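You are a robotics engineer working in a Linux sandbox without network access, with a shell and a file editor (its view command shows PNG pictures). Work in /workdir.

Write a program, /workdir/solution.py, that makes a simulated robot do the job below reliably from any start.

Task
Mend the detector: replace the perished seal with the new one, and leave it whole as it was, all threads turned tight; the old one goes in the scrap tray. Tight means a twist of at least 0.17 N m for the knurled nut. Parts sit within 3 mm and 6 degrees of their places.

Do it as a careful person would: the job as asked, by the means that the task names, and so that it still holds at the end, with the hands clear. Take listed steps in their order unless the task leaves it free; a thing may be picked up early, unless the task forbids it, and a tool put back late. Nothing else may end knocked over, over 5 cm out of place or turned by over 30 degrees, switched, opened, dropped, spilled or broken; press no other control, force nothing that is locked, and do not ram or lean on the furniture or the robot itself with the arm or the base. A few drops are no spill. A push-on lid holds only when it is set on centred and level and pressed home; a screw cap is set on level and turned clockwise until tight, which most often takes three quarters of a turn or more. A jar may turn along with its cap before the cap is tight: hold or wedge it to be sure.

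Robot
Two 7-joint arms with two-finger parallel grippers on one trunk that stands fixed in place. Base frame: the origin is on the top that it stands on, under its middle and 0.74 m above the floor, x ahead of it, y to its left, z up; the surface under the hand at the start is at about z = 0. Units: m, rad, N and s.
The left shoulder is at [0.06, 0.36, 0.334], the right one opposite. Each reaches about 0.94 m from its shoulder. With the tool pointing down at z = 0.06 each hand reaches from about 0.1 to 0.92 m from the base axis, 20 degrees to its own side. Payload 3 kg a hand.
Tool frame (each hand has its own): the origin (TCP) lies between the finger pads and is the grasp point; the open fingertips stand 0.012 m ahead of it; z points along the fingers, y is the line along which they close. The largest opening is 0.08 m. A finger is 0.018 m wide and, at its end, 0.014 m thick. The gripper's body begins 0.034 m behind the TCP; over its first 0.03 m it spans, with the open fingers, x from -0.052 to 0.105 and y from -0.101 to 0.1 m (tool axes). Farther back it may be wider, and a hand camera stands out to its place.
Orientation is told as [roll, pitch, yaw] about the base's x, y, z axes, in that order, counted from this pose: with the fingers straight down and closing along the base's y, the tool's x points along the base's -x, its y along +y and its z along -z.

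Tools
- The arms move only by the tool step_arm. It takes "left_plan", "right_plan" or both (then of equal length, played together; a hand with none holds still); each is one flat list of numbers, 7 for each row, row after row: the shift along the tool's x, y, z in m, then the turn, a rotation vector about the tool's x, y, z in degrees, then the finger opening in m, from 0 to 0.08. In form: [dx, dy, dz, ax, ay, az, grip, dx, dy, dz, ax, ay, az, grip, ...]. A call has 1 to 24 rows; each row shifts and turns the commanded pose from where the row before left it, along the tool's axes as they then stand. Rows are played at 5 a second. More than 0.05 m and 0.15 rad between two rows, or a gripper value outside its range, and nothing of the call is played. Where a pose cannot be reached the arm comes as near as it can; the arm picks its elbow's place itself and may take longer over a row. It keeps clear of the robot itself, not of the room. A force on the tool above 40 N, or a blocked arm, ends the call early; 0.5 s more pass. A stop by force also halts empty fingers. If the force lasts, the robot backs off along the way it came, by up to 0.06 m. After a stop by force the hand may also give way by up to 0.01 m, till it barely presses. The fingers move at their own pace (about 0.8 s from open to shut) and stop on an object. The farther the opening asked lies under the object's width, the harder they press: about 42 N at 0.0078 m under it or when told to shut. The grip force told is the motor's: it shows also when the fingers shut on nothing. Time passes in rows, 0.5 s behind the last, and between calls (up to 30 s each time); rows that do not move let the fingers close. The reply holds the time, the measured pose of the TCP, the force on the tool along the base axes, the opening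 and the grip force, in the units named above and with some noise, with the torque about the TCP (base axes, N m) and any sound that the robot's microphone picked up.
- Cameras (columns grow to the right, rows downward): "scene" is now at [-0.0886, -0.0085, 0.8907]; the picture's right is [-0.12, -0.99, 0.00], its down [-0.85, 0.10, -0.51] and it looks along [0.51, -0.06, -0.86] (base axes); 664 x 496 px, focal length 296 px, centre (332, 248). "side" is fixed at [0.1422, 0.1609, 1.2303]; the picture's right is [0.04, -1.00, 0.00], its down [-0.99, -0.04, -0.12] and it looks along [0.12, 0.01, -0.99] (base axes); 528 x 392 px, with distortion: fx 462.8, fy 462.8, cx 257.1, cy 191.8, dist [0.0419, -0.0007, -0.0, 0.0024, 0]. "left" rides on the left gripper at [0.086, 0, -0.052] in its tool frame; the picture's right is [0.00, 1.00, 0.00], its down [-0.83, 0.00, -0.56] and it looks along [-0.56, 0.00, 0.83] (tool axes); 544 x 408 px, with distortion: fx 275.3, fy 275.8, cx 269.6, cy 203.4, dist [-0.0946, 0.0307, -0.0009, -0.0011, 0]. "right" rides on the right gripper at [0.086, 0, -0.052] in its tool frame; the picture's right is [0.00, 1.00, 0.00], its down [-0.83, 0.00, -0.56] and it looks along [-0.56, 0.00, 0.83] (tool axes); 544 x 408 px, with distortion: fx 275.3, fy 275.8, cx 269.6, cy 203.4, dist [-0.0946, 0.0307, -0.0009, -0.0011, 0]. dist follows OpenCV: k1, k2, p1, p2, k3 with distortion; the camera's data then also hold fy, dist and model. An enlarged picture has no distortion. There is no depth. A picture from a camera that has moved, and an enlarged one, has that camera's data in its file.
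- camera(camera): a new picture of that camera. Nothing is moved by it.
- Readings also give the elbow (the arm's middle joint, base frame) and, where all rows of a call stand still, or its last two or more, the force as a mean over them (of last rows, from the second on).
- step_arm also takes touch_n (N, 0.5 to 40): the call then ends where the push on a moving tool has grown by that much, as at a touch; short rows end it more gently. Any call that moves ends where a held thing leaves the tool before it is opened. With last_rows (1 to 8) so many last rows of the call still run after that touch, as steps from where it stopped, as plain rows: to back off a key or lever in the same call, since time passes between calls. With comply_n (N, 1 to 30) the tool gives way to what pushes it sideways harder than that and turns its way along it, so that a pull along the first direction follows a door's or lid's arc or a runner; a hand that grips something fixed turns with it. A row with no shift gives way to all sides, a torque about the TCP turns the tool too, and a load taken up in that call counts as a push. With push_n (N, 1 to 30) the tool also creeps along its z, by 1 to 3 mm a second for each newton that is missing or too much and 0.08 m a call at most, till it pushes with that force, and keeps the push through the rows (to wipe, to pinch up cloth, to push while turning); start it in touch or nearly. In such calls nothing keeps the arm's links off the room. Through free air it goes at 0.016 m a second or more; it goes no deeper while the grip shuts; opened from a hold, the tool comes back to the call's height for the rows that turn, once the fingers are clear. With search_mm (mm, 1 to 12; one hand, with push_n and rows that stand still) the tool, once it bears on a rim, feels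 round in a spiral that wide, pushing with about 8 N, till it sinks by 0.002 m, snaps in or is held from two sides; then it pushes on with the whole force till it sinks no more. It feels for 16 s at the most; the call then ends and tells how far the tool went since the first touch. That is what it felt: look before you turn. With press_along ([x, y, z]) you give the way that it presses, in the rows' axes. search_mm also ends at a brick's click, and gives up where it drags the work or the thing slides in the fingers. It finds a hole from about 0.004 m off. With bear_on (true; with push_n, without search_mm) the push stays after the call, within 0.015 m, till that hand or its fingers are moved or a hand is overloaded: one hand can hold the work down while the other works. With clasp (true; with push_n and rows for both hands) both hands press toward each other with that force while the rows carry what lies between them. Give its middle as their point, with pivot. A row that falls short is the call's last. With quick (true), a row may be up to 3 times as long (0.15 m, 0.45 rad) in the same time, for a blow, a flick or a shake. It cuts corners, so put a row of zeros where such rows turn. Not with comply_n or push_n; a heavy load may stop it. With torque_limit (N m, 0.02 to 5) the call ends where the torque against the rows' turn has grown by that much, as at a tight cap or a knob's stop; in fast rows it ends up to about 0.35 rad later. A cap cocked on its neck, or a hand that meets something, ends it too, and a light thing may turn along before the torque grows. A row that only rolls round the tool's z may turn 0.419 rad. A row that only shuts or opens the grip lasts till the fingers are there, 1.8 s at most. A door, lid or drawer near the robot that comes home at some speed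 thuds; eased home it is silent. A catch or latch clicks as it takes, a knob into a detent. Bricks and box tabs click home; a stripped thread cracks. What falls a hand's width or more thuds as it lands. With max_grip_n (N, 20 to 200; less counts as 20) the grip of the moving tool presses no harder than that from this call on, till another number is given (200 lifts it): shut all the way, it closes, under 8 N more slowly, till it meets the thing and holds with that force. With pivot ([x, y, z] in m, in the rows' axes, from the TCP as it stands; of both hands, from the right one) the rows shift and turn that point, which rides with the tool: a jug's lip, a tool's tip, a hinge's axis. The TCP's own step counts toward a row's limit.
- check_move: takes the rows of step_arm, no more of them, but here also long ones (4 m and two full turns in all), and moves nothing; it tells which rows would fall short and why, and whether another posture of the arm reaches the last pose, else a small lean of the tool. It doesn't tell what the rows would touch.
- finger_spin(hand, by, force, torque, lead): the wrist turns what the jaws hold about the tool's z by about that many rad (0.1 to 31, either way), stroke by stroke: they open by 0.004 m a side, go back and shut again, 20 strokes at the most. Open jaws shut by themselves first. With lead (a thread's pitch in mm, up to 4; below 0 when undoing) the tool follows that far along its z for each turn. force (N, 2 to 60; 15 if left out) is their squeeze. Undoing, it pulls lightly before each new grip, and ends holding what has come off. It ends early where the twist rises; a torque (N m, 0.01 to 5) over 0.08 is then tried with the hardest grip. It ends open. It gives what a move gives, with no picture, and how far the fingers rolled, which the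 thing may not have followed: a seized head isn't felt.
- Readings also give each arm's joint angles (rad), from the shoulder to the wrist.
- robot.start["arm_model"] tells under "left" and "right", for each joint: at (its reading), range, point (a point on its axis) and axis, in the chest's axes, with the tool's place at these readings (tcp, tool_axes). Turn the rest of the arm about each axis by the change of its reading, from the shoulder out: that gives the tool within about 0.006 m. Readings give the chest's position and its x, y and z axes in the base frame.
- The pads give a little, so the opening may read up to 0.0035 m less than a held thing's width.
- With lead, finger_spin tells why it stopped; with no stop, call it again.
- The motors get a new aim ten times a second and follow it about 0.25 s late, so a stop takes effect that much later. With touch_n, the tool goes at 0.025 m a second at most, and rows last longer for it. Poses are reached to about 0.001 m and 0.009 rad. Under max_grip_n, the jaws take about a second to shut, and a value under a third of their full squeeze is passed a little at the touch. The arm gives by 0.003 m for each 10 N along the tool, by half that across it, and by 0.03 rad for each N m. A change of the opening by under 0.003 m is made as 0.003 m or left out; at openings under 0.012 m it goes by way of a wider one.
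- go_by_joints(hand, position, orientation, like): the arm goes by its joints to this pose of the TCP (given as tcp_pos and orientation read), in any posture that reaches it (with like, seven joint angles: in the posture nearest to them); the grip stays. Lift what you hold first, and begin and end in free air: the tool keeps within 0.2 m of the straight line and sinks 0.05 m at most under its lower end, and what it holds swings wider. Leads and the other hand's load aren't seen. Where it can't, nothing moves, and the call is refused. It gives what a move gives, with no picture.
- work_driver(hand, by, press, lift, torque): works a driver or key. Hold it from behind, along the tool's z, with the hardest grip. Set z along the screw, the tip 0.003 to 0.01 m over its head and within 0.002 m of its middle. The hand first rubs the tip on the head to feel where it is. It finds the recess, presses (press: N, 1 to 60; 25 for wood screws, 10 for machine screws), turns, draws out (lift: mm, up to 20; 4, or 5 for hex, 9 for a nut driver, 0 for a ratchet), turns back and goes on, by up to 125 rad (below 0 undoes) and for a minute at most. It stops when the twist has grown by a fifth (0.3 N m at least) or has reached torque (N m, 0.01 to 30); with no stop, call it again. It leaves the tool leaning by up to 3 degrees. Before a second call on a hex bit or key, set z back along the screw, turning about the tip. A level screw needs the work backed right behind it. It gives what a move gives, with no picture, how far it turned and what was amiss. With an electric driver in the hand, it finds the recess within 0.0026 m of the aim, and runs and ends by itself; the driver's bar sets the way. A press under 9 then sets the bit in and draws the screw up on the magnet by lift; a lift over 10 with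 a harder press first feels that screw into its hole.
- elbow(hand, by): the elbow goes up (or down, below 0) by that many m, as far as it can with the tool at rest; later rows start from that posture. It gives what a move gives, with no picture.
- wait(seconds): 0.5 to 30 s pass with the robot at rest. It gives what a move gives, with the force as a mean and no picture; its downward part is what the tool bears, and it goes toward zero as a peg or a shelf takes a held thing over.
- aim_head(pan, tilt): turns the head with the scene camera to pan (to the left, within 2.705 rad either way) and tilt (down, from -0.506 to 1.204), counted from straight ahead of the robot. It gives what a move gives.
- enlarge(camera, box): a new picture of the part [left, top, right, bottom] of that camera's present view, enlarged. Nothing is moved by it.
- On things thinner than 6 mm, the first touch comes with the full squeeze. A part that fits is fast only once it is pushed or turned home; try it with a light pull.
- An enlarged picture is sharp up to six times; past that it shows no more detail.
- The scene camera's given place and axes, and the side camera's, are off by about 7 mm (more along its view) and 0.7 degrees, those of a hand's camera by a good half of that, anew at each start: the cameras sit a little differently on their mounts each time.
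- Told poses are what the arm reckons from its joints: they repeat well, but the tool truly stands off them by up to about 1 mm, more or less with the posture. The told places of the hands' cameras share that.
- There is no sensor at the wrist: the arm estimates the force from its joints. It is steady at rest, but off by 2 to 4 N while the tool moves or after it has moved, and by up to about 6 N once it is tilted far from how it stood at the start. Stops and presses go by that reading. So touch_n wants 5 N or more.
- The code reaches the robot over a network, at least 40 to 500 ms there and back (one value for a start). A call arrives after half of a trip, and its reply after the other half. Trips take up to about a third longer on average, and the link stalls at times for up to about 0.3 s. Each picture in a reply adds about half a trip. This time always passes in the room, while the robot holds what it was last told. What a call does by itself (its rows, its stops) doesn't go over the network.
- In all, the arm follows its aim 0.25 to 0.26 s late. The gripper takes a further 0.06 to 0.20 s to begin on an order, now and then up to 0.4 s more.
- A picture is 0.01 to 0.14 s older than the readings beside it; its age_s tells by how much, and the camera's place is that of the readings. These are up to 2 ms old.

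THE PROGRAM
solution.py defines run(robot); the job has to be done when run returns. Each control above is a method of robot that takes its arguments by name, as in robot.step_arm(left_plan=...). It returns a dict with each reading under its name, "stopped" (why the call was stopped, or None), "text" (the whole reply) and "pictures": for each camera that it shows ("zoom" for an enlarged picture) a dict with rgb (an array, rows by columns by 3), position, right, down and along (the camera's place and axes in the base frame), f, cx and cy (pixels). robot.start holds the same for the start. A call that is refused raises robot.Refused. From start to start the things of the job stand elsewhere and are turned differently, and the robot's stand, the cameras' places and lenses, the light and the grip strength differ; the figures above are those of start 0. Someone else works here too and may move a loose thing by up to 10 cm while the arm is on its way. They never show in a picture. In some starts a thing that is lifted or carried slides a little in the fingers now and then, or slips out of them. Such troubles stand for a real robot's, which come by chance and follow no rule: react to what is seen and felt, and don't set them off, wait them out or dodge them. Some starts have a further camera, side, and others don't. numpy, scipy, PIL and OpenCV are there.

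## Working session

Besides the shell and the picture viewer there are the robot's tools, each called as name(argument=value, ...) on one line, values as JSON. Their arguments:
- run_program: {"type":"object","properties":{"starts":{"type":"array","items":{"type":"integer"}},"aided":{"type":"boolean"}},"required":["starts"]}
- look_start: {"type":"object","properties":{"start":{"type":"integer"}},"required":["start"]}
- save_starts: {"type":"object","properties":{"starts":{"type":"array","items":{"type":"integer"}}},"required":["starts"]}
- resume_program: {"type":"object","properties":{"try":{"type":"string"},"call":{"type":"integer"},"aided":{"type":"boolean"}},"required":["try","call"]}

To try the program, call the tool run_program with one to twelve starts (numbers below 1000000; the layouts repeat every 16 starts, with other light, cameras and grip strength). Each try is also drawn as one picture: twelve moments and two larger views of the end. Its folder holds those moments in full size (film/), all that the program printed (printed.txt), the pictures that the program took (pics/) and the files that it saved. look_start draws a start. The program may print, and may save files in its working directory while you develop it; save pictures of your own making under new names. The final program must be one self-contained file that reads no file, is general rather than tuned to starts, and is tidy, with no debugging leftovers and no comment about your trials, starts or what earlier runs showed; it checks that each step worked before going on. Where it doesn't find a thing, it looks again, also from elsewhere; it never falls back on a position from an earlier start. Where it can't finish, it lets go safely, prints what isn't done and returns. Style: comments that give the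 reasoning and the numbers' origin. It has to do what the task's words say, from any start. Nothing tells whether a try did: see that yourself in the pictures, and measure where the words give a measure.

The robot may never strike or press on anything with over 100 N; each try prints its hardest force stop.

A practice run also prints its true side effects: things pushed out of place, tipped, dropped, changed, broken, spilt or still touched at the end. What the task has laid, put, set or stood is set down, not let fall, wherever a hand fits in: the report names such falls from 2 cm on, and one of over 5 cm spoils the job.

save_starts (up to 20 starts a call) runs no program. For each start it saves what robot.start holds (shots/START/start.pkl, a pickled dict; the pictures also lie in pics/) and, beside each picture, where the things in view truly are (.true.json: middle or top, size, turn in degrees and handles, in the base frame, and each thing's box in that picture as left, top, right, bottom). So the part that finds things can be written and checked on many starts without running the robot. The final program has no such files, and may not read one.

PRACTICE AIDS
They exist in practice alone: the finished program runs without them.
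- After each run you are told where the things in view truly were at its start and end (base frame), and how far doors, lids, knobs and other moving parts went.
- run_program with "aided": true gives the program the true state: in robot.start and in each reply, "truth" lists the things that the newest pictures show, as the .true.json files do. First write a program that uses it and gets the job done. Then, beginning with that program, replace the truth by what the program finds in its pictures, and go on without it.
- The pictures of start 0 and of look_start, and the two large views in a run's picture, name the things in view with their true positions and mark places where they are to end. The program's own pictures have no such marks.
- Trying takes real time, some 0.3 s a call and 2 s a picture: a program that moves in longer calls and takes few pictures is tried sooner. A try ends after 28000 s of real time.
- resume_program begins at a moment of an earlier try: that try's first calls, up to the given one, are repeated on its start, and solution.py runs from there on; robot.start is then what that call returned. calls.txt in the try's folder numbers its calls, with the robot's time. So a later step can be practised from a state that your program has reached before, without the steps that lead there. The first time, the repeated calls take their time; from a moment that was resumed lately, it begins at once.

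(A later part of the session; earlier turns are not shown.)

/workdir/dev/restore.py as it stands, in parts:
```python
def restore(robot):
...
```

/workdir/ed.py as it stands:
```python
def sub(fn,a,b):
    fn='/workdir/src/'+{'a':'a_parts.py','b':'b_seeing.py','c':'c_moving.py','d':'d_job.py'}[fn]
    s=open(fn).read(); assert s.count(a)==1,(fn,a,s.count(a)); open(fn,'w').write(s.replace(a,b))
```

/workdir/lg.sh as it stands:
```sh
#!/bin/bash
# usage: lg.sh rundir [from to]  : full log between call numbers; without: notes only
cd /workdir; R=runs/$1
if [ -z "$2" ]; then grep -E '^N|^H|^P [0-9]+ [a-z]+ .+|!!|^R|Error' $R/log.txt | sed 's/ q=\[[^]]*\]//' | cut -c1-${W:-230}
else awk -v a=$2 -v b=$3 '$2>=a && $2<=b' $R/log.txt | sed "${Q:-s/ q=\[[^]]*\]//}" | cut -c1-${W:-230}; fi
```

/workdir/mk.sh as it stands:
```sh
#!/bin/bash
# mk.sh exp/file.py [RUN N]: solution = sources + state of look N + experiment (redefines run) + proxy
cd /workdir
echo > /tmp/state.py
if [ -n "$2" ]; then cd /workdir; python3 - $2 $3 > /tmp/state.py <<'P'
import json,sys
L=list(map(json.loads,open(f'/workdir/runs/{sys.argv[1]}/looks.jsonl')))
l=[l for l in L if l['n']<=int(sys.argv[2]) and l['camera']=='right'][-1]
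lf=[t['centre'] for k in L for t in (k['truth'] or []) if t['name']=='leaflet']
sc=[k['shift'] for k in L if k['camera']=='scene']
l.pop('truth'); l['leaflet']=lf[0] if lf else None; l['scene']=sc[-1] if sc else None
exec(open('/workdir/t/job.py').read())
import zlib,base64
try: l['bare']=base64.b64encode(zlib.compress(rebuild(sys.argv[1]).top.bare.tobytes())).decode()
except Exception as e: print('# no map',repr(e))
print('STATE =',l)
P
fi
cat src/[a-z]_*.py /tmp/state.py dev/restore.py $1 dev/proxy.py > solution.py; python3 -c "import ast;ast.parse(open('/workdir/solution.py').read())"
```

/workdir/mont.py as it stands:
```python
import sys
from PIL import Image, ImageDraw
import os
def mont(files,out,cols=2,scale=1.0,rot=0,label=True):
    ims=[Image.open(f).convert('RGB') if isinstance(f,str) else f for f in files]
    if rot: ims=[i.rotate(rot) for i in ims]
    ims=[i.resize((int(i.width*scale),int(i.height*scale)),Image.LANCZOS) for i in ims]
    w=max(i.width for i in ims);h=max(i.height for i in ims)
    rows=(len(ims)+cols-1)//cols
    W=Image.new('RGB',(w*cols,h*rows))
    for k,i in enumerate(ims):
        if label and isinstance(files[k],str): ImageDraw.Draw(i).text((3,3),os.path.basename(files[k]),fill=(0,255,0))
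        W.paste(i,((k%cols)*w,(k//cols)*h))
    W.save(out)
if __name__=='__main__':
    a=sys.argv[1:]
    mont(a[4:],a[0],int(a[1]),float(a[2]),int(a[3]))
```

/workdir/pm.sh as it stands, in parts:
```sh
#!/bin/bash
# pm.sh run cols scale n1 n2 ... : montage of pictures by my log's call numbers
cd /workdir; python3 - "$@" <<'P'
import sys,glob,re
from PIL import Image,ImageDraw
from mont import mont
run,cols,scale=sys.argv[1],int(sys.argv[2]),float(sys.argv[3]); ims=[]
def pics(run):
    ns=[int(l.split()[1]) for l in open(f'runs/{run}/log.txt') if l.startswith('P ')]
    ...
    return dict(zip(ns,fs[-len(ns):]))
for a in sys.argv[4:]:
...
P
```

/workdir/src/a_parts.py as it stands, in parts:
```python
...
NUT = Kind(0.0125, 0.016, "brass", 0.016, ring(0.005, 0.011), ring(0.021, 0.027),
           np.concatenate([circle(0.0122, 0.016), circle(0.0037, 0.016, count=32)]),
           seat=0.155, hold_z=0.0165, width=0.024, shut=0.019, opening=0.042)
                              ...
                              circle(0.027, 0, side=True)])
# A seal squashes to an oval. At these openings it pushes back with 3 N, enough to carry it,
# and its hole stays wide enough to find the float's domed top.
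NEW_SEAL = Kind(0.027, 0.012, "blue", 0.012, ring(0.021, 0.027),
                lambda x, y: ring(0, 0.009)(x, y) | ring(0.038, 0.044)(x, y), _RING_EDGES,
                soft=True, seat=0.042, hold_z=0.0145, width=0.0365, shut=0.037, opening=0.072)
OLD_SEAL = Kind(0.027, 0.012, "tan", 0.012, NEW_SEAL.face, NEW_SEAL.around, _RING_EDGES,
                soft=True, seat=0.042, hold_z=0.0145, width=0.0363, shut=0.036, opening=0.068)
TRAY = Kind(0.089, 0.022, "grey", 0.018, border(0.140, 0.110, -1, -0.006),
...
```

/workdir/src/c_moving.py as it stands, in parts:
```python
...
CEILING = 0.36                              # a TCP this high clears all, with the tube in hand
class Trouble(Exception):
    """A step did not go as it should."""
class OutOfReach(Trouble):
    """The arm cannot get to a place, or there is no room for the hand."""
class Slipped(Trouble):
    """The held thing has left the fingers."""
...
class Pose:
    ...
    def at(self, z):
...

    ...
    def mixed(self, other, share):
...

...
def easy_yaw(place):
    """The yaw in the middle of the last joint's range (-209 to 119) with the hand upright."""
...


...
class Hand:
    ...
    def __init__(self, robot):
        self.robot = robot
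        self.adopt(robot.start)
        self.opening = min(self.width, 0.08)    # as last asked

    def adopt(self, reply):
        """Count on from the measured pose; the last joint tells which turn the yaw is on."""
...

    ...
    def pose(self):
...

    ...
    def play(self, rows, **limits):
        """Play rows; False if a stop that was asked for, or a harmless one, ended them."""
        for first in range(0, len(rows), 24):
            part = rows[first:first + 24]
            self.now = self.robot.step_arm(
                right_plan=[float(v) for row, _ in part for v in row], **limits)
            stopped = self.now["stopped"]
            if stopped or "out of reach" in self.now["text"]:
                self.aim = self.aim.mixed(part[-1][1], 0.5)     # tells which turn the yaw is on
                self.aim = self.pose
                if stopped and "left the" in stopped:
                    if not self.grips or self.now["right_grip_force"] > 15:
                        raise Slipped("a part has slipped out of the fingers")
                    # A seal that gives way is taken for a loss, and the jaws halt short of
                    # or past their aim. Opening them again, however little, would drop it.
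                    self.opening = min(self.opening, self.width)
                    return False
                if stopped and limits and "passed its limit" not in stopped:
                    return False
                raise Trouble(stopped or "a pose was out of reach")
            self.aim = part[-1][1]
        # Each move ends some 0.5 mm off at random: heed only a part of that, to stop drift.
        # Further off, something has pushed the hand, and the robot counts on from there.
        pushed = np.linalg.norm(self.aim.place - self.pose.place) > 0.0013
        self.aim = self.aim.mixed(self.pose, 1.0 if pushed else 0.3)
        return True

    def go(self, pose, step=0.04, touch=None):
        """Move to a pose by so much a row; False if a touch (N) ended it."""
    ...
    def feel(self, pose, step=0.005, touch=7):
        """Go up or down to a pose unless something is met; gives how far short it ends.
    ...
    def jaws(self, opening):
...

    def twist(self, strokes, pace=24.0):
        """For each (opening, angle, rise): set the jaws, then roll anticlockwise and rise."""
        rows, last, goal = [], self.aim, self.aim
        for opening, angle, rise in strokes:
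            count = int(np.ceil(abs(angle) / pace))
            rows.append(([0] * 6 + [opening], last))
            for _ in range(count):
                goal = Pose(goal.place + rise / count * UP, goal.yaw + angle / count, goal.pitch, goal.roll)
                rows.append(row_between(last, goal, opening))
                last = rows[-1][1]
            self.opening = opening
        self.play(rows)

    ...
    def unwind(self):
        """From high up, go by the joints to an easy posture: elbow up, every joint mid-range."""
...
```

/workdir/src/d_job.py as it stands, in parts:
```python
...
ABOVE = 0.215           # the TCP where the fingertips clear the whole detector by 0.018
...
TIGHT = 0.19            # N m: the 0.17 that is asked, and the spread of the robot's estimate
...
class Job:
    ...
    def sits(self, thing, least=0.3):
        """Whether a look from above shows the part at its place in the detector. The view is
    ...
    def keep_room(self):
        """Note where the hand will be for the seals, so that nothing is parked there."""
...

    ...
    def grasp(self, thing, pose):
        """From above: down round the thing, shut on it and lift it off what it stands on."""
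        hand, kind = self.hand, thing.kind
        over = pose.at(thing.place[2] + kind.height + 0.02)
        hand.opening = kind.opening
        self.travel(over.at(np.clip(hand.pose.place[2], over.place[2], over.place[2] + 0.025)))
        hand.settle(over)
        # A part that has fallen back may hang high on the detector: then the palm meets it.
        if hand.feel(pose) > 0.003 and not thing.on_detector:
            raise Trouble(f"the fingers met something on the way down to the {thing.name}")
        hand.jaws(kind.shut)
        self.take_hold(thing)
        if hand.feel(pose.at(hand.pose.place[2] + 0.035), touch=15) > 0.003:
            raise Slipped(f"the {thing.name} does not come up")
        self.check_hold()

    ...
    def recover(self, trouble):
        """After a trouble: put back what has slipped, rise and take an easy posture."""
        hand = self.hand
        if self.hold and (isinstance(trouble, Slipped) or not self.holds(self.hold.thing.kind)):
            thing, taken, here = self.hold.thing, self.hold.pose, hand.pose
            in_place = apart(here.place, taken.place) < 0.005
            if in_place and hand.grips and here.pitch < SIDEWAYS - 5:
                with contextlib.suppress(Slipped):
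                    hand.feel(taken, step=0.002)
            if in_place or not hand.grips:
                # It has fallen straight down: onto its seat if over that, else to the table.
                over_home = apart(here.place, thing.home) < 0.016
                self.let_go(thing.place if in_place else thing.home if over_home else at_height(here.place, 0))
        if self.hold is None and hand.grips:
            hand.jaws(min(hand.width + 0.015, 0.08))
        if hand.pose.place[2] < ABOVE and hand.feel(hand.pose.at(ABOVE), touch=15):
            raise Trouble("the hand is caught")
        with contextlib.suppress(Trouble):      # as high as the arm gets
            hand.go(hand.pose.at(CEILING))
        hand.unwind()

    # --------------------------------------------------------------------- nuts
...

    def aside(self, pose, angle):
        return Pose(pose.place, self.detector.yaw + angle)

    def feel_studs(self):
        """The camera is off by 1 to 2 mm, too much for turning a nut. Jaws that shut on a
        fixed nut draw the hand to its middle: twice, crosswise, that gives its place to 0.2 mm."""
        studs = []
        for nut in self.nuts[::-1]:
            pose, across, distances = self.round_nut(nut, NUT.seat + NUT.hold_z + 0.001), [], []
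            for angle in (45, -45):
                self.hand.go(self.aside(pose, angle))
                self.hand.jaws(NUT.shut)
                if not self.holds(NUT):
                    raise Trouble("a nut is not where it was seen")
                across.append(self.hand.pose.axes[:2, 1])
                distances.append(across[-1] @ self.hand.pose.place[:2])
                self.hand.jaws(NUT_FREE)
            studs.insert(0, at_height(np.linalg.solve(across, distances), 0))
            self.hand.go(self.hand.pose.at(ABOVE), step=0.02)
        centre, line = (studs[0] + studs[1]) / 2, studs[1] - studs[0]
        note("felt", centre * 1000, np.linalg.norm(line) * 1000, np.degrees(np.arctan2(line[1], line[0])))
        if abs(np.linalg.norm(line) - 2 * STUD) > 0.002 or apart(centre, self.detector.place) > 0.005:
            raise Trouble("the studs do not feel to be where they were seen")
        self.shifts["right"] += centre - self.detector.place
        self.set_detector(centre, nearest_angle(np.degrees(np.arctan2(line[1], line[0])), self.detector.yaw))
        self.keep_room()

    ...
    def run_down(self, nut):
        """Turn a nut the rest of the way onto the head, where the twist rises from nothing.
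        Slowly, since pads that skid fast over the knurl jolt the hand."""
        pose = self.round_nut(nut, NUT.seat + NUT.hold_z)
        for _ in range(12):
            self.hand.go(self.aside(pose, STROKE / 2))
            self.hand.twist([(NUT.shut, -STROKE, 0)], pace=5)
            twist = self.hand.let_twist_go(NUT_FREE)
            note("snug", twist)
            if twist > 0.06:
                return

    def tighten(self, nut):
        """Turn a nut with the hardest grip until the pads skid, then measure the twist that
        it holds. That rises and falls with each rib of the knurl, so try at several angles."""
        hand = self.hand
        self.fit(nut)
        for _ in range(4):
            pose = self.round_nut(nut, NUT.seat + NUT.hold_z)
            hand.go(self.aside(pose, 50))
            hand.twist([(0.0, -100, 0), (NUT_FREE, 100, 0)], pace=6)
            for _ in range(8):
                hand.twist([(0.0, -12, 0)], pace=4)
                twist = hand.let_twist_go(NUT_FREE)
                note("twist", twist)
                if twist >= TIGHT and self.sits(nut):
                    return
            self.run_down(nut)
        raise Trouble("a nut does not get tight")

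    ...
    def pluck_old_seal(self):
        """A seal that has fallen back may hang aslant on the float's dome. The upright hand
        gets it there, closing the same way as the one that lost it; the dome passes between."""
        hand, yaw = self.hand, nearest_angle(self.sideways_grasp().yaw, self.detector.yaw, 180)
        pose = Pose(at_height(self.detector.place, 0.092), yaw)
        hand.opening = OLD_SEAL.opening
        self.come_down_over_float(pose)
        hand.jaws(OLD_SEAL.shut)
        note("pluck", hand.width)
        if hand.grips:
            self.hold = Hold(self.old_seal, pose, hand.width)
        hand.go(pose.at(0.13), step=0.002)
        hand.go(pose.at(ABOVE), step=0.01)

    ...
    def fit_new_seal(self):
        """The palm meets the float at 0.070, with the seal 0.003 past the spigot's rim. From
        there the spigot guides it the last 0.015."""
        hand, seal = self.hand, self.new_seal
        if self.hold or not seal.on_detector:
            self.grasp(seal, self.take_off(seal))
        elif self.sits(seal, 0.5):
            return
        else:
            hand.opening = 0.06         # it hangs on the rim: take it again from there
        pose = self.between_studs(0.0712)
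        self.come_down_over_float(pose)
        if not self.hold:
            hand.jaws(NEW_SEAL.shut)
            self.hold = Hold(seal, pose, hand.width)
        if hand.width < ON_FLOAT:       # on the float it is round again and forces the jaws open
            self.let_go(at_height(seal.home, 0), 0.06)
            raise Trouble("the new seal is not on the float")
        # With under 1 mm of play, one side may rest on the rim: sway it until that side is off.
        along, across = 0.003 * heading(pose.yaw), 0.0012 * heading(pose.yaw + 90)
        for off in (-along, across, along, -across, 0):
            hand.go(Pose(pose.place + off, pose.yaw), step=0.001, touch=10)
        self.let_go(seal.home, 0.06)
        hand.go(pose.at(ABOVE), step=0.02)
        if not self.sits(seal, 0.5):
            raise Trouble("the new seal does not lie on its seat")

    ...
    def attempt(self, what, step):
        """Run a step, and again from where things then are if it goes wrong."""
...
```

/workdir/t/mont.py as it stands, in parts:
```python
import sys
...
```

resume_program(try="049_start38", call=166, aided=true)

```text
start 38: the program ran to its end; ended at 358 s after 15 calls; force stops 1, the hardest at 40 N; side effects: none; picture: runs/052_start38/film.png
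truly, at the start (base frame, m): detector float middle [0.335, 0.14, 0.073], turned -90.0 degrees; seal middle [0.353, -0.003, 0.006], turned -176.0 degrees; sight tube middle [0.335, 0.14, 0.094], turned -90.0 degrees; vent head middle [0.335, 0.14, 0.164], turned -90.0 degrees; knurled nut middle [0.335, 0.181, 0.163], turned -90.0 degrees; knurled nut middle [0.335, 0.099, 0.163], turned -90.0 degrees; perished seal middle [0.335, 0.14, 0.048], turned -90.0 degrees; scrap tray top [0.398, -0.196, 0.004], turned -112.0 degrees; leaflet middle [0.502, 0.358, 0.133], turned -83.0 degrees; scrap tray middle [0.398, -0.196, 0.011], turned -112.0 degrees
truly, at the end (base frame, m): detector float middle [0.335, 0.139, 0.073], turned -90.0 degrees; seal middle [0.353, -0.003, 0.006], turned -176.0 degrees; sight tube middle [0.51, -0.01, 0.04], turned -76.0 degrees; top gasket middle [0.51, -0.01, 0.082], turned -76.0 degrees; vent head middle [0.135, 0.19, 0.021], turned -83.0 degrees; knurled nut middle [0.461, 0.04, 0.008], turned 99.0 degrees; knurled nut middle [0.185, 0.09, 0.008], turned 117.0 degrees; perished seal middle [0.341, 0.147, 0.088], turned -59.0 degrees; scrap tray top [0.398, -0.196, 0.004], turned -112.0 degrees; leaflet middle [0.502, 0.358, 0.133], turned -83.0 degrees; scrap tray middle [0.398, -0.196, 0.011], turned -112.0 degrees
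```

```bash
cd /workdir && ./lg.sh 052_start38 4 120 | cut -c1-170
```

```text
m 4 t=341.4 12 [328.1 131.4 99.7] [0.0 74.0 -127.9] F[1.5 -1.3 -1.5] Mz=-0.06 w=51.5 gf=36.0   
m 5 t=345.2 16 [328.9 130.8 130.0] [-0.7 74.2 -128.4] F[5.0 -4.6 -4.1] Mz=-0.09 w=28.2 gf=13.7   
P 6 right float[336 140 73] old[339 142 120]t1
H 6 perished seal [-5.5 1.2 8.7] tilt 1 w 28.2
N 6 t=345.2 RESULT 0.026 0.002 0.0282 True
m 7 t=346.7 1 [329.0 130.8 130.2] [-1.0 74.2 -128.6] F[2.0 -0.6 -0.9] Mz=-0.21 w=35.8 gf=0.1   
P 8 right float[335 139 73] old[341 147 88]t62
N 8 t=346.7 back [12.  16.2  0. ] 42.2
m 9 t=347.6 1 [322.4 125.2 130.4] [0.3 73.8 -127.4] F[4.9 0.4 -0.6] Mz=-0.03 w=35.8 gf=0.4   
m 10 t=351.3 16 [322.4 125.5 100.3] [1.0 73.8 -126.9] F[6.7 -0.5 2.8] Mz=0.31 w=36.2 gf=2.2   
m 11 t=354.9 15 [321.9 125.3 62.3] [0.9 74.0 -126.4] F[4.2 0.1 4.6] Mz=0.05 w=36.8 gf=3.1 {'touch_n': 10} !! stopped in row 15 (right hand): the force on the tool passed 
N 11 t=354.9 T stopped in row 15 (right hand): the force on the tool passed its limit at 40 N (the readings are from after the stop); the commanded pose is now the measur
m 12 t=355.9 1 [322.0 125.0 62.5] [0.8 73.9 -126.8] F[2.1 0.0 0.7] Mz=-0.02 w=67.8 gf=0.1   
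m 13 t=356.6 1 [327.6 131.8 54.8] [0.7 74.0 -127.4] F[0.3 -0.7 0.7] Mz=-0.12 w=67.8 gf=0.0   
P 14 right 
H 14 perished seal [37.5 1.3 1.8] tilt 62 w 67.8
m 15 t=357.9 1 [326.9 132.2 54.8] [0.8 74.0 -127.2] F[1.1 1.9 0.8] Mz=-0.41 w=40.3 gf=29.2   
```

```bash
cd /workdir && cat > /tmp/ed1.py <<'E'
from ed import sub
sub('a','''# A seal squashes to an oval. At these openings it pushes back with 3 N, enough to carry it,
# and its hole stays wide enough to find the float's domed top.
''','''# A seal squashes to an oval. At 0.037 the new one pushes back with 3 N, enough to carry it,
# and its hole stays wide enough to find the float's domed top. The perished one is held by
# the very tips of the fingers and gets 12 N.
''')
sub('a','''width=0.0363, shut=0.036, opening=0.068)''','''width=0.029, shut=0.027, opening=0.068)''')
sub('c','''        self.opening = min(self.width, 0.08)    # as last asked
''','''        self.opening = min(self.width, 0.08)    # as last asked
        self.soft = False                       # whether what it last shut on gives way
''')
sub('c','''                    if not self.grips or self.now["right_grip_force"] > 15:
                        raise Slipped("a part has slipped out of the fingers")
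                    # A seal that gives way is taken for a loss, and the jaws halt short of
                    # or past their aim. Opening them again, however little, would drop it.
                    self.opening = min(self.opening, self.width)
                    return False
''','''                    if not (self.soft and self.grips):
                        raise Slipped("a part has slipped out of the fingers")
                    # A seal that gives way is taken for a loss, and the jaws may halt past
                    # their aim. Opening them again, however little, would drop it.
                    self.opening = min(self.opening, self.width)
                    return False
''')
sub('c','''    def twist(self, strokes''','''    def shut_on(self, kind):
        self.soft = kind.soft
        self.jaws(kind.shut)

    def twist(self, strokes''')
sub('d','''        hand.jaws(kind.shut)
''','''        hand.shut_on(kind)
''')
s=open('/workdir/src/d_job.py').read()
s=s.replace("hand.jaws(NUT.shut)","hand.shut_on(NUT)").replace("hand.jaws(OLD_SEAL.shut)","hand.shut_on(OLD_SEAL)").replace("hand.jaws(NEW_SEAL.shut)","hand.shut_on(NEW_SEAL)")
open('/workdir/src/d_job.py','w').write(s)

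# self-collision when rising
sub('c','''                raise Trouble(stopped or "a pose was out of reach")
''','''                raise Trouble(stopped) if stopped else OutOfReach("a pose was out of reach")
''')
sub('c','''        for _ in range(4):
            try:
                return self.adopt(self.robot.go_by_joints(
                    hand="right", position=place.tolist(), orientation=[0.0, 0.0, yaw],
                    like=[bearing - 0.5, -0.2, 0.5, 2.4, 0.1, 1.0, -0.8]))
            except self.robot.Refused:      # too near the robot itself: a part of the way by rows
                with contextlib.suppress(Trouble):
                    self.go(self.pose.mixed(Pose(place, easy_yaw(place)), 0.4))
''','''        for _ in range(4):
            with contextlib.suppress(self.robot.Refused):
                if self.pose.place[2] > 0.28:       # on its way the tool may sink by 0.05
                    return self.adopt(self.robot.go_by_joints(
                        hand="right", position=place.tolist(), orientation=[0.0, 0.0, yaw],
                        like=[bearing - 0.5, -0.2, 0.5, 2.4, 0.1, 1.0, -0.8]))
            with contextlib.suppress(OutOfReach):   # cramped by the robot itself: a part by rows
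                self.go(self.pose.mixed(Pose(place, easy_yaw(place)), 0.4), touch=15)
''')
sub('d','''        if hand.pose.place[2] < ABOVE and hand.feel(hand.pose.at(ABOVE), touch=15):
            raise Trouble("the hand is caught")
        with contextlib.suppress(Trouble):      # as high as the arm gets
            hand.go(hand.pose.at(CEILING))
        hand.unwind()
''','''        with contextlib.suppress(OutOfReach):   # as high as the arm gets
            if hand.pose.place[2] < ABOVE and hand.feel(hand.pose.at(ABOVE), touch=15):
                raise Trouble("the hand is caught")
            hand.go(hand.pose.at(CEILING))
        hand.unwind()
''')
sub('d','''    def aside(self, pose, angle):
        return Pose(pose.place, self.detector.yaw + angle)
''','''    def aside(self, pose, angle):
        return Pose(pose.place, self.detector.yaw + angle)

    def leave_nut(self, pose):
        """Turn square again before rising: aslant, the palm may reach under the other shoulder."""
        self.hand.go(pose)
        self.hand.go(pose.at(ABOVE), step=0.02)
''')
sub('d','''            self.hand.go(self.hand.pose.at(ABOVE), step=0.02)
        centre, line''','''            self.leave_nut(pose)
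        centre, line''')
sub('d','''            if twist > 0.06:
                return
''','''            if twist > 0.06:
                break
        self.leave_nut(pose)
''')
sub('d','''                if twist >= TIGHT and self.sits(nut):
                    return
            self.run_down(nut)''','''                if twist >= TIGHT:
                    break
            self.leave_nut(pose)
            if twist >= TIGHT and self.sits(nut):
                return
            self.run_down(nut)''')
E
python3 /tmp/ed1.py; grep -n "shut_on\|\.shut" src/d_job.py
cat > exp/e9.py <<'E'
def run(robot):
    job=restore(robot); job.hand.opening=0.068; job.keep_room()
    job.attempt('scrap',job.scrap_old_seal)
E
./mk.sh exp/e9.py 049_start38 159
```

```text
445:        hand.shut_on(kind)
540:                self.hand.shut_on(NUT)
556:    def spin_nut(self, way, strokes, lead=PITCH, shut=NUT.shut):
566:        hand.shut_on(NUT)
578:            hand.twist([(NUT.shut, STROKE, 0)])
596:        hand.twist([(NUT.shut, -STROKE, 0)])
607:            self.hand.twist([(NUT.shut, -STROKE, 0)], pace=5)
652:                    if not self.hold and not self.hand.grips and self.hand.opening == thing.kind.shut:
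712:        hand.shut_on(OLD_SEAL)
739:            hand.shut_on(OLD_SEAL)
820:            hand.shut_on(NEW_SEAL)
```

resume_program(try="049_start38", call=160, aided=true)

```text
start 38: the program ran to its end; ended at 521 s after 165 calls; force stops 0; side effects: fob seal old was dropped, not set down; picture: runs/053_start38/film.png
truly, at the start (base frame, m): detector float middle [0.335, 0.14, 0.073], turned -90.0 degrees; seal middle [0.353, -0.003, 0.006], turned -176.0 degrees; sight tube middle [0.335, 0.14, 0.094], turned -90.0 degrees; vent head middle [0.335, 0.14, 0.164], turned -90.0 degrees; knurled nut middle [0.335, 0.181, 0.163], turned -90.0 degrees; knurled nut middle [0.335, 0.099, 0.163], turned -90.0 degrees; perished seal middle [0.335, 0.14, 0.048], turned -90.0 degrees; scrap tray top [0.398, -0.196, 0.004], turned -112.0 degrees; leaflet middle [0.502, 0.358, 0.133], turned -83.0 degrees; scrap tray middle [0.398, -0.196, 0.011], turned -112.0 degrees
truly, at the end (base frame, m): detector float middle [0.386, -0.192, 0.019], turned -110.0 degrees; seal middle [0.353, -0.003, 0.006], turned -176.0 degrees; sight tube middle [0.51, -0.01, 0.04], turned -76.0 degrees; top gasket middle [0.51, -0.01, 0.082], turned -76.0 degrees; vent head middle [0.135, 0.19, 0.021], turned -83.0 degrees; knurled nut middle [0.461, 0.04, 0.008], turned 99.0 degrees; knurled nut middle [0.185, 0.09, 0.008], turned 117.0 degrees; perished seal middle [0.405, 0.137, 0.01], turned 153.0 degrees; scrap tray top [0.396, -0.195, 0.004], turned -112.0 degrees; scrap tray middle [0.396, -0.195, 0.011], turned -112.0 degrees
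scrap: a part has slipped out of the fingers
scrap: the hand met something on the way down to the tray
scrap: the scrap tray is not where it was seen
scrap: the perished seal is not to be seen in the tray
scrap: the perished seal is out of reach
```

```bash
cd /workdir && ./lg.sh 053_start38 10 120 | grep -v worth| cut -c1-170
```

```text
m 10 t=325.4 1 [327.2 132.0 224.5] [-0.1 -0.1 162.1] F[0.7 -0.4 0.4] Mz=0.11 w=67.8 gf=0.1   
N 10 t=325.4 sideways [0.3272 0.1316 0.0552] 232.1
m 11 t=329.8 19 [327.2 131.8 224.7] [0.1 73.7 -127.7] F[2.9 -1.2 0.0] Mz=0.09 w=67.8 gf=0.0   
m 12 t=330.8 2 [327.6 131.4 195.9] [0.4 73.7 -127.6] F[1.2 -0.2 0.6] Mz=0.04 w=67.8 gf=0.1   
m 13 t=331.5 1 [327.2 131.2 195.6] [0.5 74.3 -127.4] F[1.1 -0.4 -1.5] Mz=0.02 w=67.8 gf=0.0   
m 14 t=336.9 24 [327.5 131.4 79.5] [0.0 74.3 -128.1] F[2.0 -0.6 1.2] Mz=0.11 w=67.8 gf=0.1 {'touch_n': 7}  
m 15 t=337.7 1 [328.1 131.4 75.1] [0.0 74.3 -128.1] F[0.9 -0.8 0.5] Mz=0.09 w=67.8 gf=0.1 {'touch_n': 7}  
m 16 t=340.2 10 [328.0 131.2 55.2] [0.1 74.3 -127.6] F[1.4 0.1 0.7] Mz=0.08 w=67.8 gf=0.1 {'touch_n': 7}  
m 17 t=341.4 1 [326.9 131.5 55.3] [-0.1 74.2 -127.7] F[-1.5 0.2 0.4] Mz=0.06 w=51.5 gf=36.1   
m 18 t=343.8 9 [327.5 132.1 89.7] [0.2 74.1 -127.7] F[0.8 -0.6 -1.6] Mz=-0.09 w=51.5 gf=36.1 {'touch_n': 15}  
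m 19 t=349.0 21 [329.0 130.3 129.0] [-0.8 74.1 -128.3] F[5.8 -3.0 -4.3] Mz=-0.11 w=28.2 gf=8.9 {'touch_n': 15}  
m 20 t=350.0 10 [329.0 129.1 135.6] [-1.7 74.3 -129.3] F[3.2 -2.2 0.1] Mz=0.03 w=25.9 gf=1.0  !! stopped in row 2 (right hand): the held thing left the tool; the commande
N 20 t=350.0 TROUBLE a part has slipped out of the fingers
P 21 right float[334 140 73] old[417 168 37]t71
H 21 perished seal [-71.7 46.7 99.5] tilt 71 w 25.9
m 22 t=351.3 1 [329.5 129.6 135.2] [-0.9 74.0 -128.5] F[0.8 0.5 -0.2] Mz=-0.02 w=67.8 gf=0.1   
m 23 t=352.2 16 [327.9 130.2 139.3] [-0.9 74.0 -129.0] F[1.3 0.0 -1.2] Mz=-0.02 w=67.8 gf=0.1 {'touch_n': 15}  !! ['right hand out of reach, approached as far as the arm 
m 24 t=357.4 11 [336.8 57.0 227.8] [-0.7 44.5 175.5] F[1.1 -2.4 -0.3] Mz=0.05 w=67.8 gf=0.1 {'touch_n': 15}  
m 25 t=360.7 7 [342.0 13.7 280.8] [-0.8 26.6 141.7] F[0.6 -1.1 -0.6] Mz=-0.06 w=67.8 gf=0.0 {'touch_n': 15}  
m 26 t=365.3 go_by_joints [349.9 -50.0 359.7] [0.0 0.0 92.2] F[-1.1 -1.1 0.0] Mz=0.14 w=67.8 gf=0.0   
N 26 t=365.3 STEP scrap
m 27 t=367.1 5 [335.8 141.2 359.9] [0.1 0.1 89.7] F[0.5 -1.7 0.6] Mz=0.00 w=67.8 gf=0.1   
m 28 t=368.8 5 [335.2 141.3 215.4] [-0.2 -0.1 90.0] F[1.0 0.6 0.8] Mz=0.09 w=67.8 gf=0.1   
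P 29 right old[405 137 10]t8
N 29 t=368.8 sits perished seal [-1.9533  8.4576  0.    ] 0 0.2295 0.04788
m 31 t=370.1 2 [335.7 141.4 255.9] [-0.1 0.0 89.9] F[0.6 -1.0 -0.2] Mz=0.00 w=67.8 gf=0.0   
m 32 t=371.7 5 [335.2 141.3 255.7] [-0.1 -0.1 51.9] F[2.0 -0.9 0.5] Mz=0.06 w=67.8 gf=0.0   
m 33 t=372.6 2 [334.5 141.1 214.7] [-0.1 0.0 52.2] F[0.3 -0.7 2.2] Mz=0.14 w=67.8 gf=0.0   
m 34 t=373.6 2 [334.9 140.9 195.2] [-0.1 -0.1 52.2] F[-0.3 -0.6 0.5] Mz=0.14 w=67.8 gf=0.1   
m 35 t=376.8 13 [334.8 141.1 134.3] [-0.1 -0.1 52.2] F[0.2 -0.4 1.4] Mz=0.17 w=67.8 gf=0.0 {'touch_n': 7}  
m 36 t=380.3 15 [335.0 141.2 92.5] [-0.1 -0.1 52.2] F[-0.5 -0.4 1.1] Mz=-0.01 w=67.8 gf=0.1 {'touch_n': 7}  
m 37 t=381.1 1 [334.9 141.1 92.4] [-0.1 -0.1 52.2] F[-0.6 -0.4 1.2] Mz=-0.01 w=67.8 gf=0.1   
m 38 t=382.2 1 [334.4 141.1 92.4] [-0.1 -0.1 52.2] F[-1.4 -0.8 1.6] Mz=-0.02 w=29.1 gf=17.5   
N 38 t=382.2 pluck 0.0291
m 39 t=386.6 19 [334.9 140.6 129.7] [-0.1 -0.1 52.1] F[0.8 -0.8 1.5] Mz=0.00 w=29.1 gf=17.7   
m 40 t=389.0 9 [334.4 140.7 215.0] [-0.1 -0.1 52.1] F[-0.2 -0.9 -0.9] Mz=0.01 w=29.1 gf=17.8   
m 42 t=389.9 1 [334.6 140.3 225.1] [-0.1 -0.1 52.2] F[0.1 -0.1 -0.8] Mz=0.00 w=29.1 gf=17.2   
m 43 t=392.8 12 [396.4 -189.2 225.1] [0.2 44.7 67.3] F[-0.5 -2.0 1.7] Mz=0.09 w=29.1 gf=17.5   
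P 44 right float[391 -203 212]t45
H 44 perished seal [-367.6 118.1 -69.1] tilt 8 w 29.1
m 45 t=394.6 4 [396.7 -188.6 129.3] [0.2 45.0 67.7] F[-2.2 -2.8 1.8] Mz=0.45 w=29.1 gf=18.3   
P 46 right float[391 -202 116]t45
H 46 perished seal [-299.7 116.1 -139.0] tilt 8 w 29.1
N 46 t=394.6 tray [ 0.394 -0.196  0.   ] (([ 0.3881 -0.2072  0.    ] 158.2 0.3223))
m 48 t=396.1 3 [395.6 -188.6 224.6] [0.2 44.9 67.7] F[-1.2 -1.7 1.0] Mz=0.12 w=29.1 gf=17.9   
m 49 t=396.8 1 [391.1 -199.4 224.4] [0.2 45.0 68.2] F[-1.1 -2.3 1.0] Mz=0.23 w=29.1 gf=17.7   
P 50 right float[386 -213 211]t45
H 50 perished seal [-376.0 112.3 -81.3] tilt 8 w 29.1
m 51 t=398.5 4 [390.3 -200.1 129.2] [0.2 45.0 68.2] F[-0.6 -1.9 0.2] Mz=0.23 w=29.1 gf=17.1   
P 52 right float[385 -214 116]t45
H 52 perished seal [-309.4 112.1 -149.2] tilt 8 w 29.1
N 52 t=398.5 tray [ 0.3881 -0.2072  0.    ] ()
m 54 t=400.4 5 [390.0 -200.3 310.3] [0.3 45.0 68.2] F[-1.8 -2.3 -0.7] Mz=0.18 w=29.1 gf=17.6   
m 55 t=404.4 17 [388.1 -206.9 310.6] [0.2 -0.2 -19.8] F[-0.1 0.6 0.3] Mz=0.01 w=29.1 gf=17.6   
P 56 right float[388 -207 291]t1 gasket[510 -10 82]
H 56 perished seal [101.9 328.3 292.7] tilt 8 w 29.1
m 57 t=405.8 aim_head [388.2 -207.0 310.3] [0.2 -0.1 -19.7] F[0.0 0.1 0.4] Mz=0.01 w=29.1 gf=17.8 {'pan': 0.0, 'tilt': 1.1}  
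P 58 scene float[388 -207 291]
P 59 scene 
N 59 t=405.8 search scrap tray (([ 0.4001 -0.1912  0.    ] 1.0) ([ 0.3041 -0.5152  0.    ] 0.6050474) ([ 0.402 -0.188  0.   ] 0.9980844) ([0.018 0.    0.   ] 0.8258089) (
P 60 right 
H 60 perished seal [101.9 328.3 292.7] tilt 8 w 29.1
N 60 t=405.8 tray [ 0.4001 -0.1912  0.    ] (([ 0.3984 -0.1955  0.    ] 67.89 1))
m 62 t=408.7 6 [406.0 -198.5 311.3] [-0.2 45.0 -22.0] F[-0.5 1.2 -0.2] Mz=0.22 w=29.1 gf=17.8   
m 63 t=409.9 3 [405.6 -198.5 224.9] [-0.1 44.9 -22.1] F[-0.2 1.6 1.8] Mz=0.37 w=29.1 gf=17.6   
P 64 right float[392 -194 212]t45
H 64 perished seal [-61.7 311.1 232.7] tilt 8 w 29.1
m 65 t=411.6 4 [405.9 -198.7 129.0] [-0.1 45.1 -22.5] F[1.0 0.5 2.2] Mz=0.35 w=29.1 gf=17.2   
P 66 right float[392 -194 116]t45
H 66 perished seal [7.1 310.1 166.5] tilt 8 w 29.1
N 66 t=411.6 tray [ 0.3984 -0.1955  0.    ] (([ 0.399  -0.1962  0.    ] 67.81 0.9182))
m 68 t=412.7 1 [406.5 -198.6 130.2] [-0.2 45.1 -22.5] F[-1.2 0.2 2.0] Mz=0.24 w=29.1 gf=17.4   
m 69 t=414.1 4 [406.2 -199.3 59.6] [0.1 45.0 -22.2] F[-1.0 1.5 0.8] Mz=0.36 w=29.1 gf=17.4   
m 70 t=415.9 10 [405.8 -199.2 46.4] [0.1 45.0 -22.2] F[0.9 1.7 1.6] Mz=0.45 w=29.1 gf=17.7 {'touch_n': 7} TOUCH 
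m 71 t=417.4 8 [407.7 -199.5 43.8] [0.1 45.0 -22.2] F[0.5 2.7 1.5] Mz=0.50 w=29.1 gf=17.7 {'touch_n': 7} TOUCH 
m 72 t=418.7 6 [406.5 -199.3 43.2] [0.1 45.0 -22.2] F[0.5 2.9 1.1] Mz=0.41 w=29.1 gf=17.0 {'touch_n': 7} TOUCH 
N 72 t=418.7 TROUBLE the hand met something on the way down to the tray
P 73 right float[392 -194 32]t53
H 73 perished seal [67.3 310.6 106.3] tilt 8 w 29.1
m 74 t=424.2 24 [406.0 -199.0 161.7] [0.1 44.9 -22.2] F[0.2 1.4 1.0] Mz=0.21 w=29.1 gf=16.8 {'touch_n': 15}  
m 75 t=426.9 11 [406.3 -199.1 215.5] [0.0 44.9 -22.3] F[-0.6 1.4 1.8] Mz=0.29 w=29.1 gf=17.2 {'touch_n': 15}  
m 76 t=428.3 4 [405.8 -198.8 360.0] [0.1 44.9 -22.2] F[-0.1 3.3 -0.3] Mz=0.33 w=29.1 gf=17.7   
m 77 t=431.0 go_by_joints [349.9 -49.8 360.6] [0.0 -0.1 92.0] F[0.5 -0.4 0.4] Mz=0.00 w=29.1 gf=17.4   
N 77 t=431.0 STEP scrap
m 79 t=433.4 9 [402.2 -189.3 360.5] [-0.2 44.9 67.7] F[-1.8 -2.8 1.4] Mz=0.18 w=29.1 gf=18.0   
m 80 t=435.0 5 [401.9 -189.1 225.0] [-0.2 45.0 67.5] F[-1.5 -1.5 1.3] Mz=0.31 w=29.1 gf=16.8   
P 81 right float[396 -204 214]t53
H 81 perished seal [-365.9 121.8 -70.6] tilt 8 w 29.1
m 82 t=436.7 4 [401.6 -189.2 129.1] [-0.2 45.0 67.5] F[-1.9 -1.1 2.0] Mz=0.40 w=29.1 gf=16.8   
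P 83 right float[396 -204 118]t53
H 83 perished seal [-298.3 121.3 -138.5] tilt 8 w 29.1
N 83 t=436.7 tray [ 0.399  -0.1962  0.    ] (([ 0.4071 -0.215   0.    ] 158.2 0.5137))
m 85 t=438.3 3 [401.2 -189.6 225.2] [-0.2 45.0 67.5] F[-2.3 -2.0 -0.5] Mz=0.19 w=29.1 gf=17.6   
m 86 t=439.1 1 [409.8 -208.0 224.9] [-0.1 45.0 68.0] F[-1.2 -1.0 1.1] Mz=0.23 w=29.1 gf=16.7   
P 87 right float[404 -223 213]t53
H 87 perished seal [-376.9 133.5 -81.6] tilt 8 w 29.1
m 88 t=440.8 4 [410.2 -207.1 130.0] [-0.3 45.0 68.0] F[-1.2 -1.5 2.3] Mz=0.32 w=29.1 gf=17.4   
P 89 right float[404 -222 118]t53
H 89 perished seal [-309.1 133.0 -148.4] tilt 8 w 29.1
N 89 t=440.8 tray [ 0.4071 -0.215   0.    ] ()
m 91 t=442.8 5 [409.9 -207.2 310.2] [0.0 45.2 68.2] F[-0.4 -1.3 1.2] Mz=0.12 w=29.1 gf=17.5   
m 92 t=446.8 17 [407.6 -215.6 310.1] [0.2 0.0 -22.4] F[0.0 -0.8 0.0] Mz=0.09 w=29.1 gf=17.4   
P 93 right float[405 -215 291]t8
H 93 perished seal [136.8 323.8 292.9] tilt 8 w 29.1
m 94 t=448.2 aim_head [407.5 -215.4 310.1] [0.1 0.0 -22.3] F[0.0 -0.7 0.3] Mz=0.08 w=29.1 gf=17.3 {'pan': 0.0, 'tilt': 1.1}  
P 95 scene 
P 96 scene 
N 96 t=448.2 search scrap tray (([ 0.3951 -0.195   0.    ] 0.99964416) ([ 0.3031 -0.515   0.    ] 0.59617245) ([ 0.7831 -0.147   0.    ] 0.4805764) ([ 0.402 -0.188  0.   
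P 97 right 
H 97 perished seal [136.8 323.8 292.9] tilt 8 w 29.1
N 97 t=448.2 tray [ 0.3951 -0.195   0.    ] (([ 0.3985 -0.1957  0.    ] 67.96 1))
m 99 t=451.2 6 [406.1 -198.6 310.6] [0.0 45.3 -22.0] F[0.7 1.5 0.3] Mz=0.31 w=29.1 gf=17.4   
m 100 t=452.4 3 [406.5 -198.9 224.6] [0.0 45.2 -22.0] F[0.2 2.1 1.3] Mz=0.38 w=29.1 gf=17.3   
P 101 right float[392 -194 213]t53
H 101 perished seal [-62.7 310.9 233.0] tilt 8 w 29.1
m 102 t=454.1 4 [406.4 -198.7 129.3] [0.0 45.2 -22.0] F[-1.9 1.2 2.1] Mz=0.28 w=29.1 gf=17.4   
P 103 right float[391 -194 118]t53
H 103 perished seal [4.9 310.7 165.7] tilt 8 w 29.1
N 103 t=454.1 tray [ 0.3985 -0.1957  0.    ] ()
m 105 t=456.1 5 [406.0 -199.1 310.1] [0.0 45.3 -22.1] F[0.8 0.7 -0.3] Mz=0.21 w=29.1 gf=17.2   
m 106 t=458.1 7 [398.5 -195.1 309.8] [0.1 -0.3 -19.1] F[0.7 -0.4 0.6] Mz=0.09 w=29.1 gf=17.7   
P 107 right float[396 -195 291]t8
H 107 perished seal [104.2 315.3 291.4] tilt 8 w 29.1
m 108 t=459.5 aim_head [398.5 -195.2 309.9] [0.1 -0.1 -19.1] F[0.8 -0.5 0.6] Mz=0.10 w=29.1 gf=17.6 {'pan': 0.0, 'tilt': 1.1}  
P 109 scene 
P 110 scene 
N 110 t=459.5 search scrap tray (([ 0.3945 -0.1957  0.    ] 1.0) ([ 0.3265 -0.5157  0.    ] 0.60474026) ([ 0.7825 -0.1077  0.    ] 0.49114442) ([ 0.402 -0.188  0.   ] 0.9
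P 111 right 
H 111 perished seal [104.2 315.3 291.4] tilt 8 w 29.1
N 111 t=459.5 tray [ 0.3945 -0.1957  0.    ] (([ 0.3981 -0.1958  0.    ] 67.93 1))
N 111 t=459.5 TROUBLE the scrap tray is not where it was seen
P 112 right 
H 112 perished seal [104.2 315.3 291.4] tilt 8 w 29.1
m 113 t=461.6 2 [398.2 -195.5 360.3] [0.0 -0.1 -19.1] F[0.2 -0.3 0.8] Mz=0.15 w=29.1 gf=17.4   
m 114 t=464.4 go_by_joints [349.7 -50.2 360.1] [0.0 0.0 91.7] F[0.7 -2.4 0.3] Mz=-0.03 w=29.1 gf=17.4   
N 114 t=464.4 STEP scrap
m 116 t=466.9 9 [402.2 -188.7 360.1] [-0.2 45.1 67.9] F[-2.1 -1.4 1.5] Mz=0.36 w=29.1 gf=17.4   
m 117 t=468.4 5 [401.6 -187.6 225.5] [-0.2 44.9 68.1] F[-1.1 -2.2 2.0] Mz=0.27 w=29.1 gf=17.7   
P 118 right float[396 -203 214]t53
H 118 perished seal [-366.4 117.5 -70.0] tilt 8 w 29.1
m 119 t=470.1 4 [401.1 -187.9 129.9] [-0.2 45.0 68.1] F[-2.5 -2.7 3.3] Mz=0.30 w=29.1 gf=16.8   
P 120 right float[395 -203 119]t53
H 120 perished seal [-298.9 116.9 -138.6] tilt 8 w 29.1
N 120 t=470.1 tray [ 0.3981 -0.1958  0.    ] (([ 0.3929 -0.2094  0.    ] 158 0.3175))
```

```bash
cd /workdir && grep -E '^m 23 ' runs/053_start38/log.txt | cut -c1-500; ./pm.sh 050_start38 3 0.9 5 21 23 25 27 29
```

```text
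m 23 t=352.2 16 [327.9 130.2 139.3] [-0.9 74.0 -129.0] F[1.3 0.0 -1.2] Mz=-0.02 w=67.8 gf=0.1 {'touch_n': 15}  !! ['right hand out of reach, approached as far as the arm can: row 2 (row 2: joint 5 at its end (1 is at the shoulder); short by 0.006 m and 0.017 rad)'] q=[2.18 0.57 -0.97 2.44 -2.86 0.81 0.37]
```

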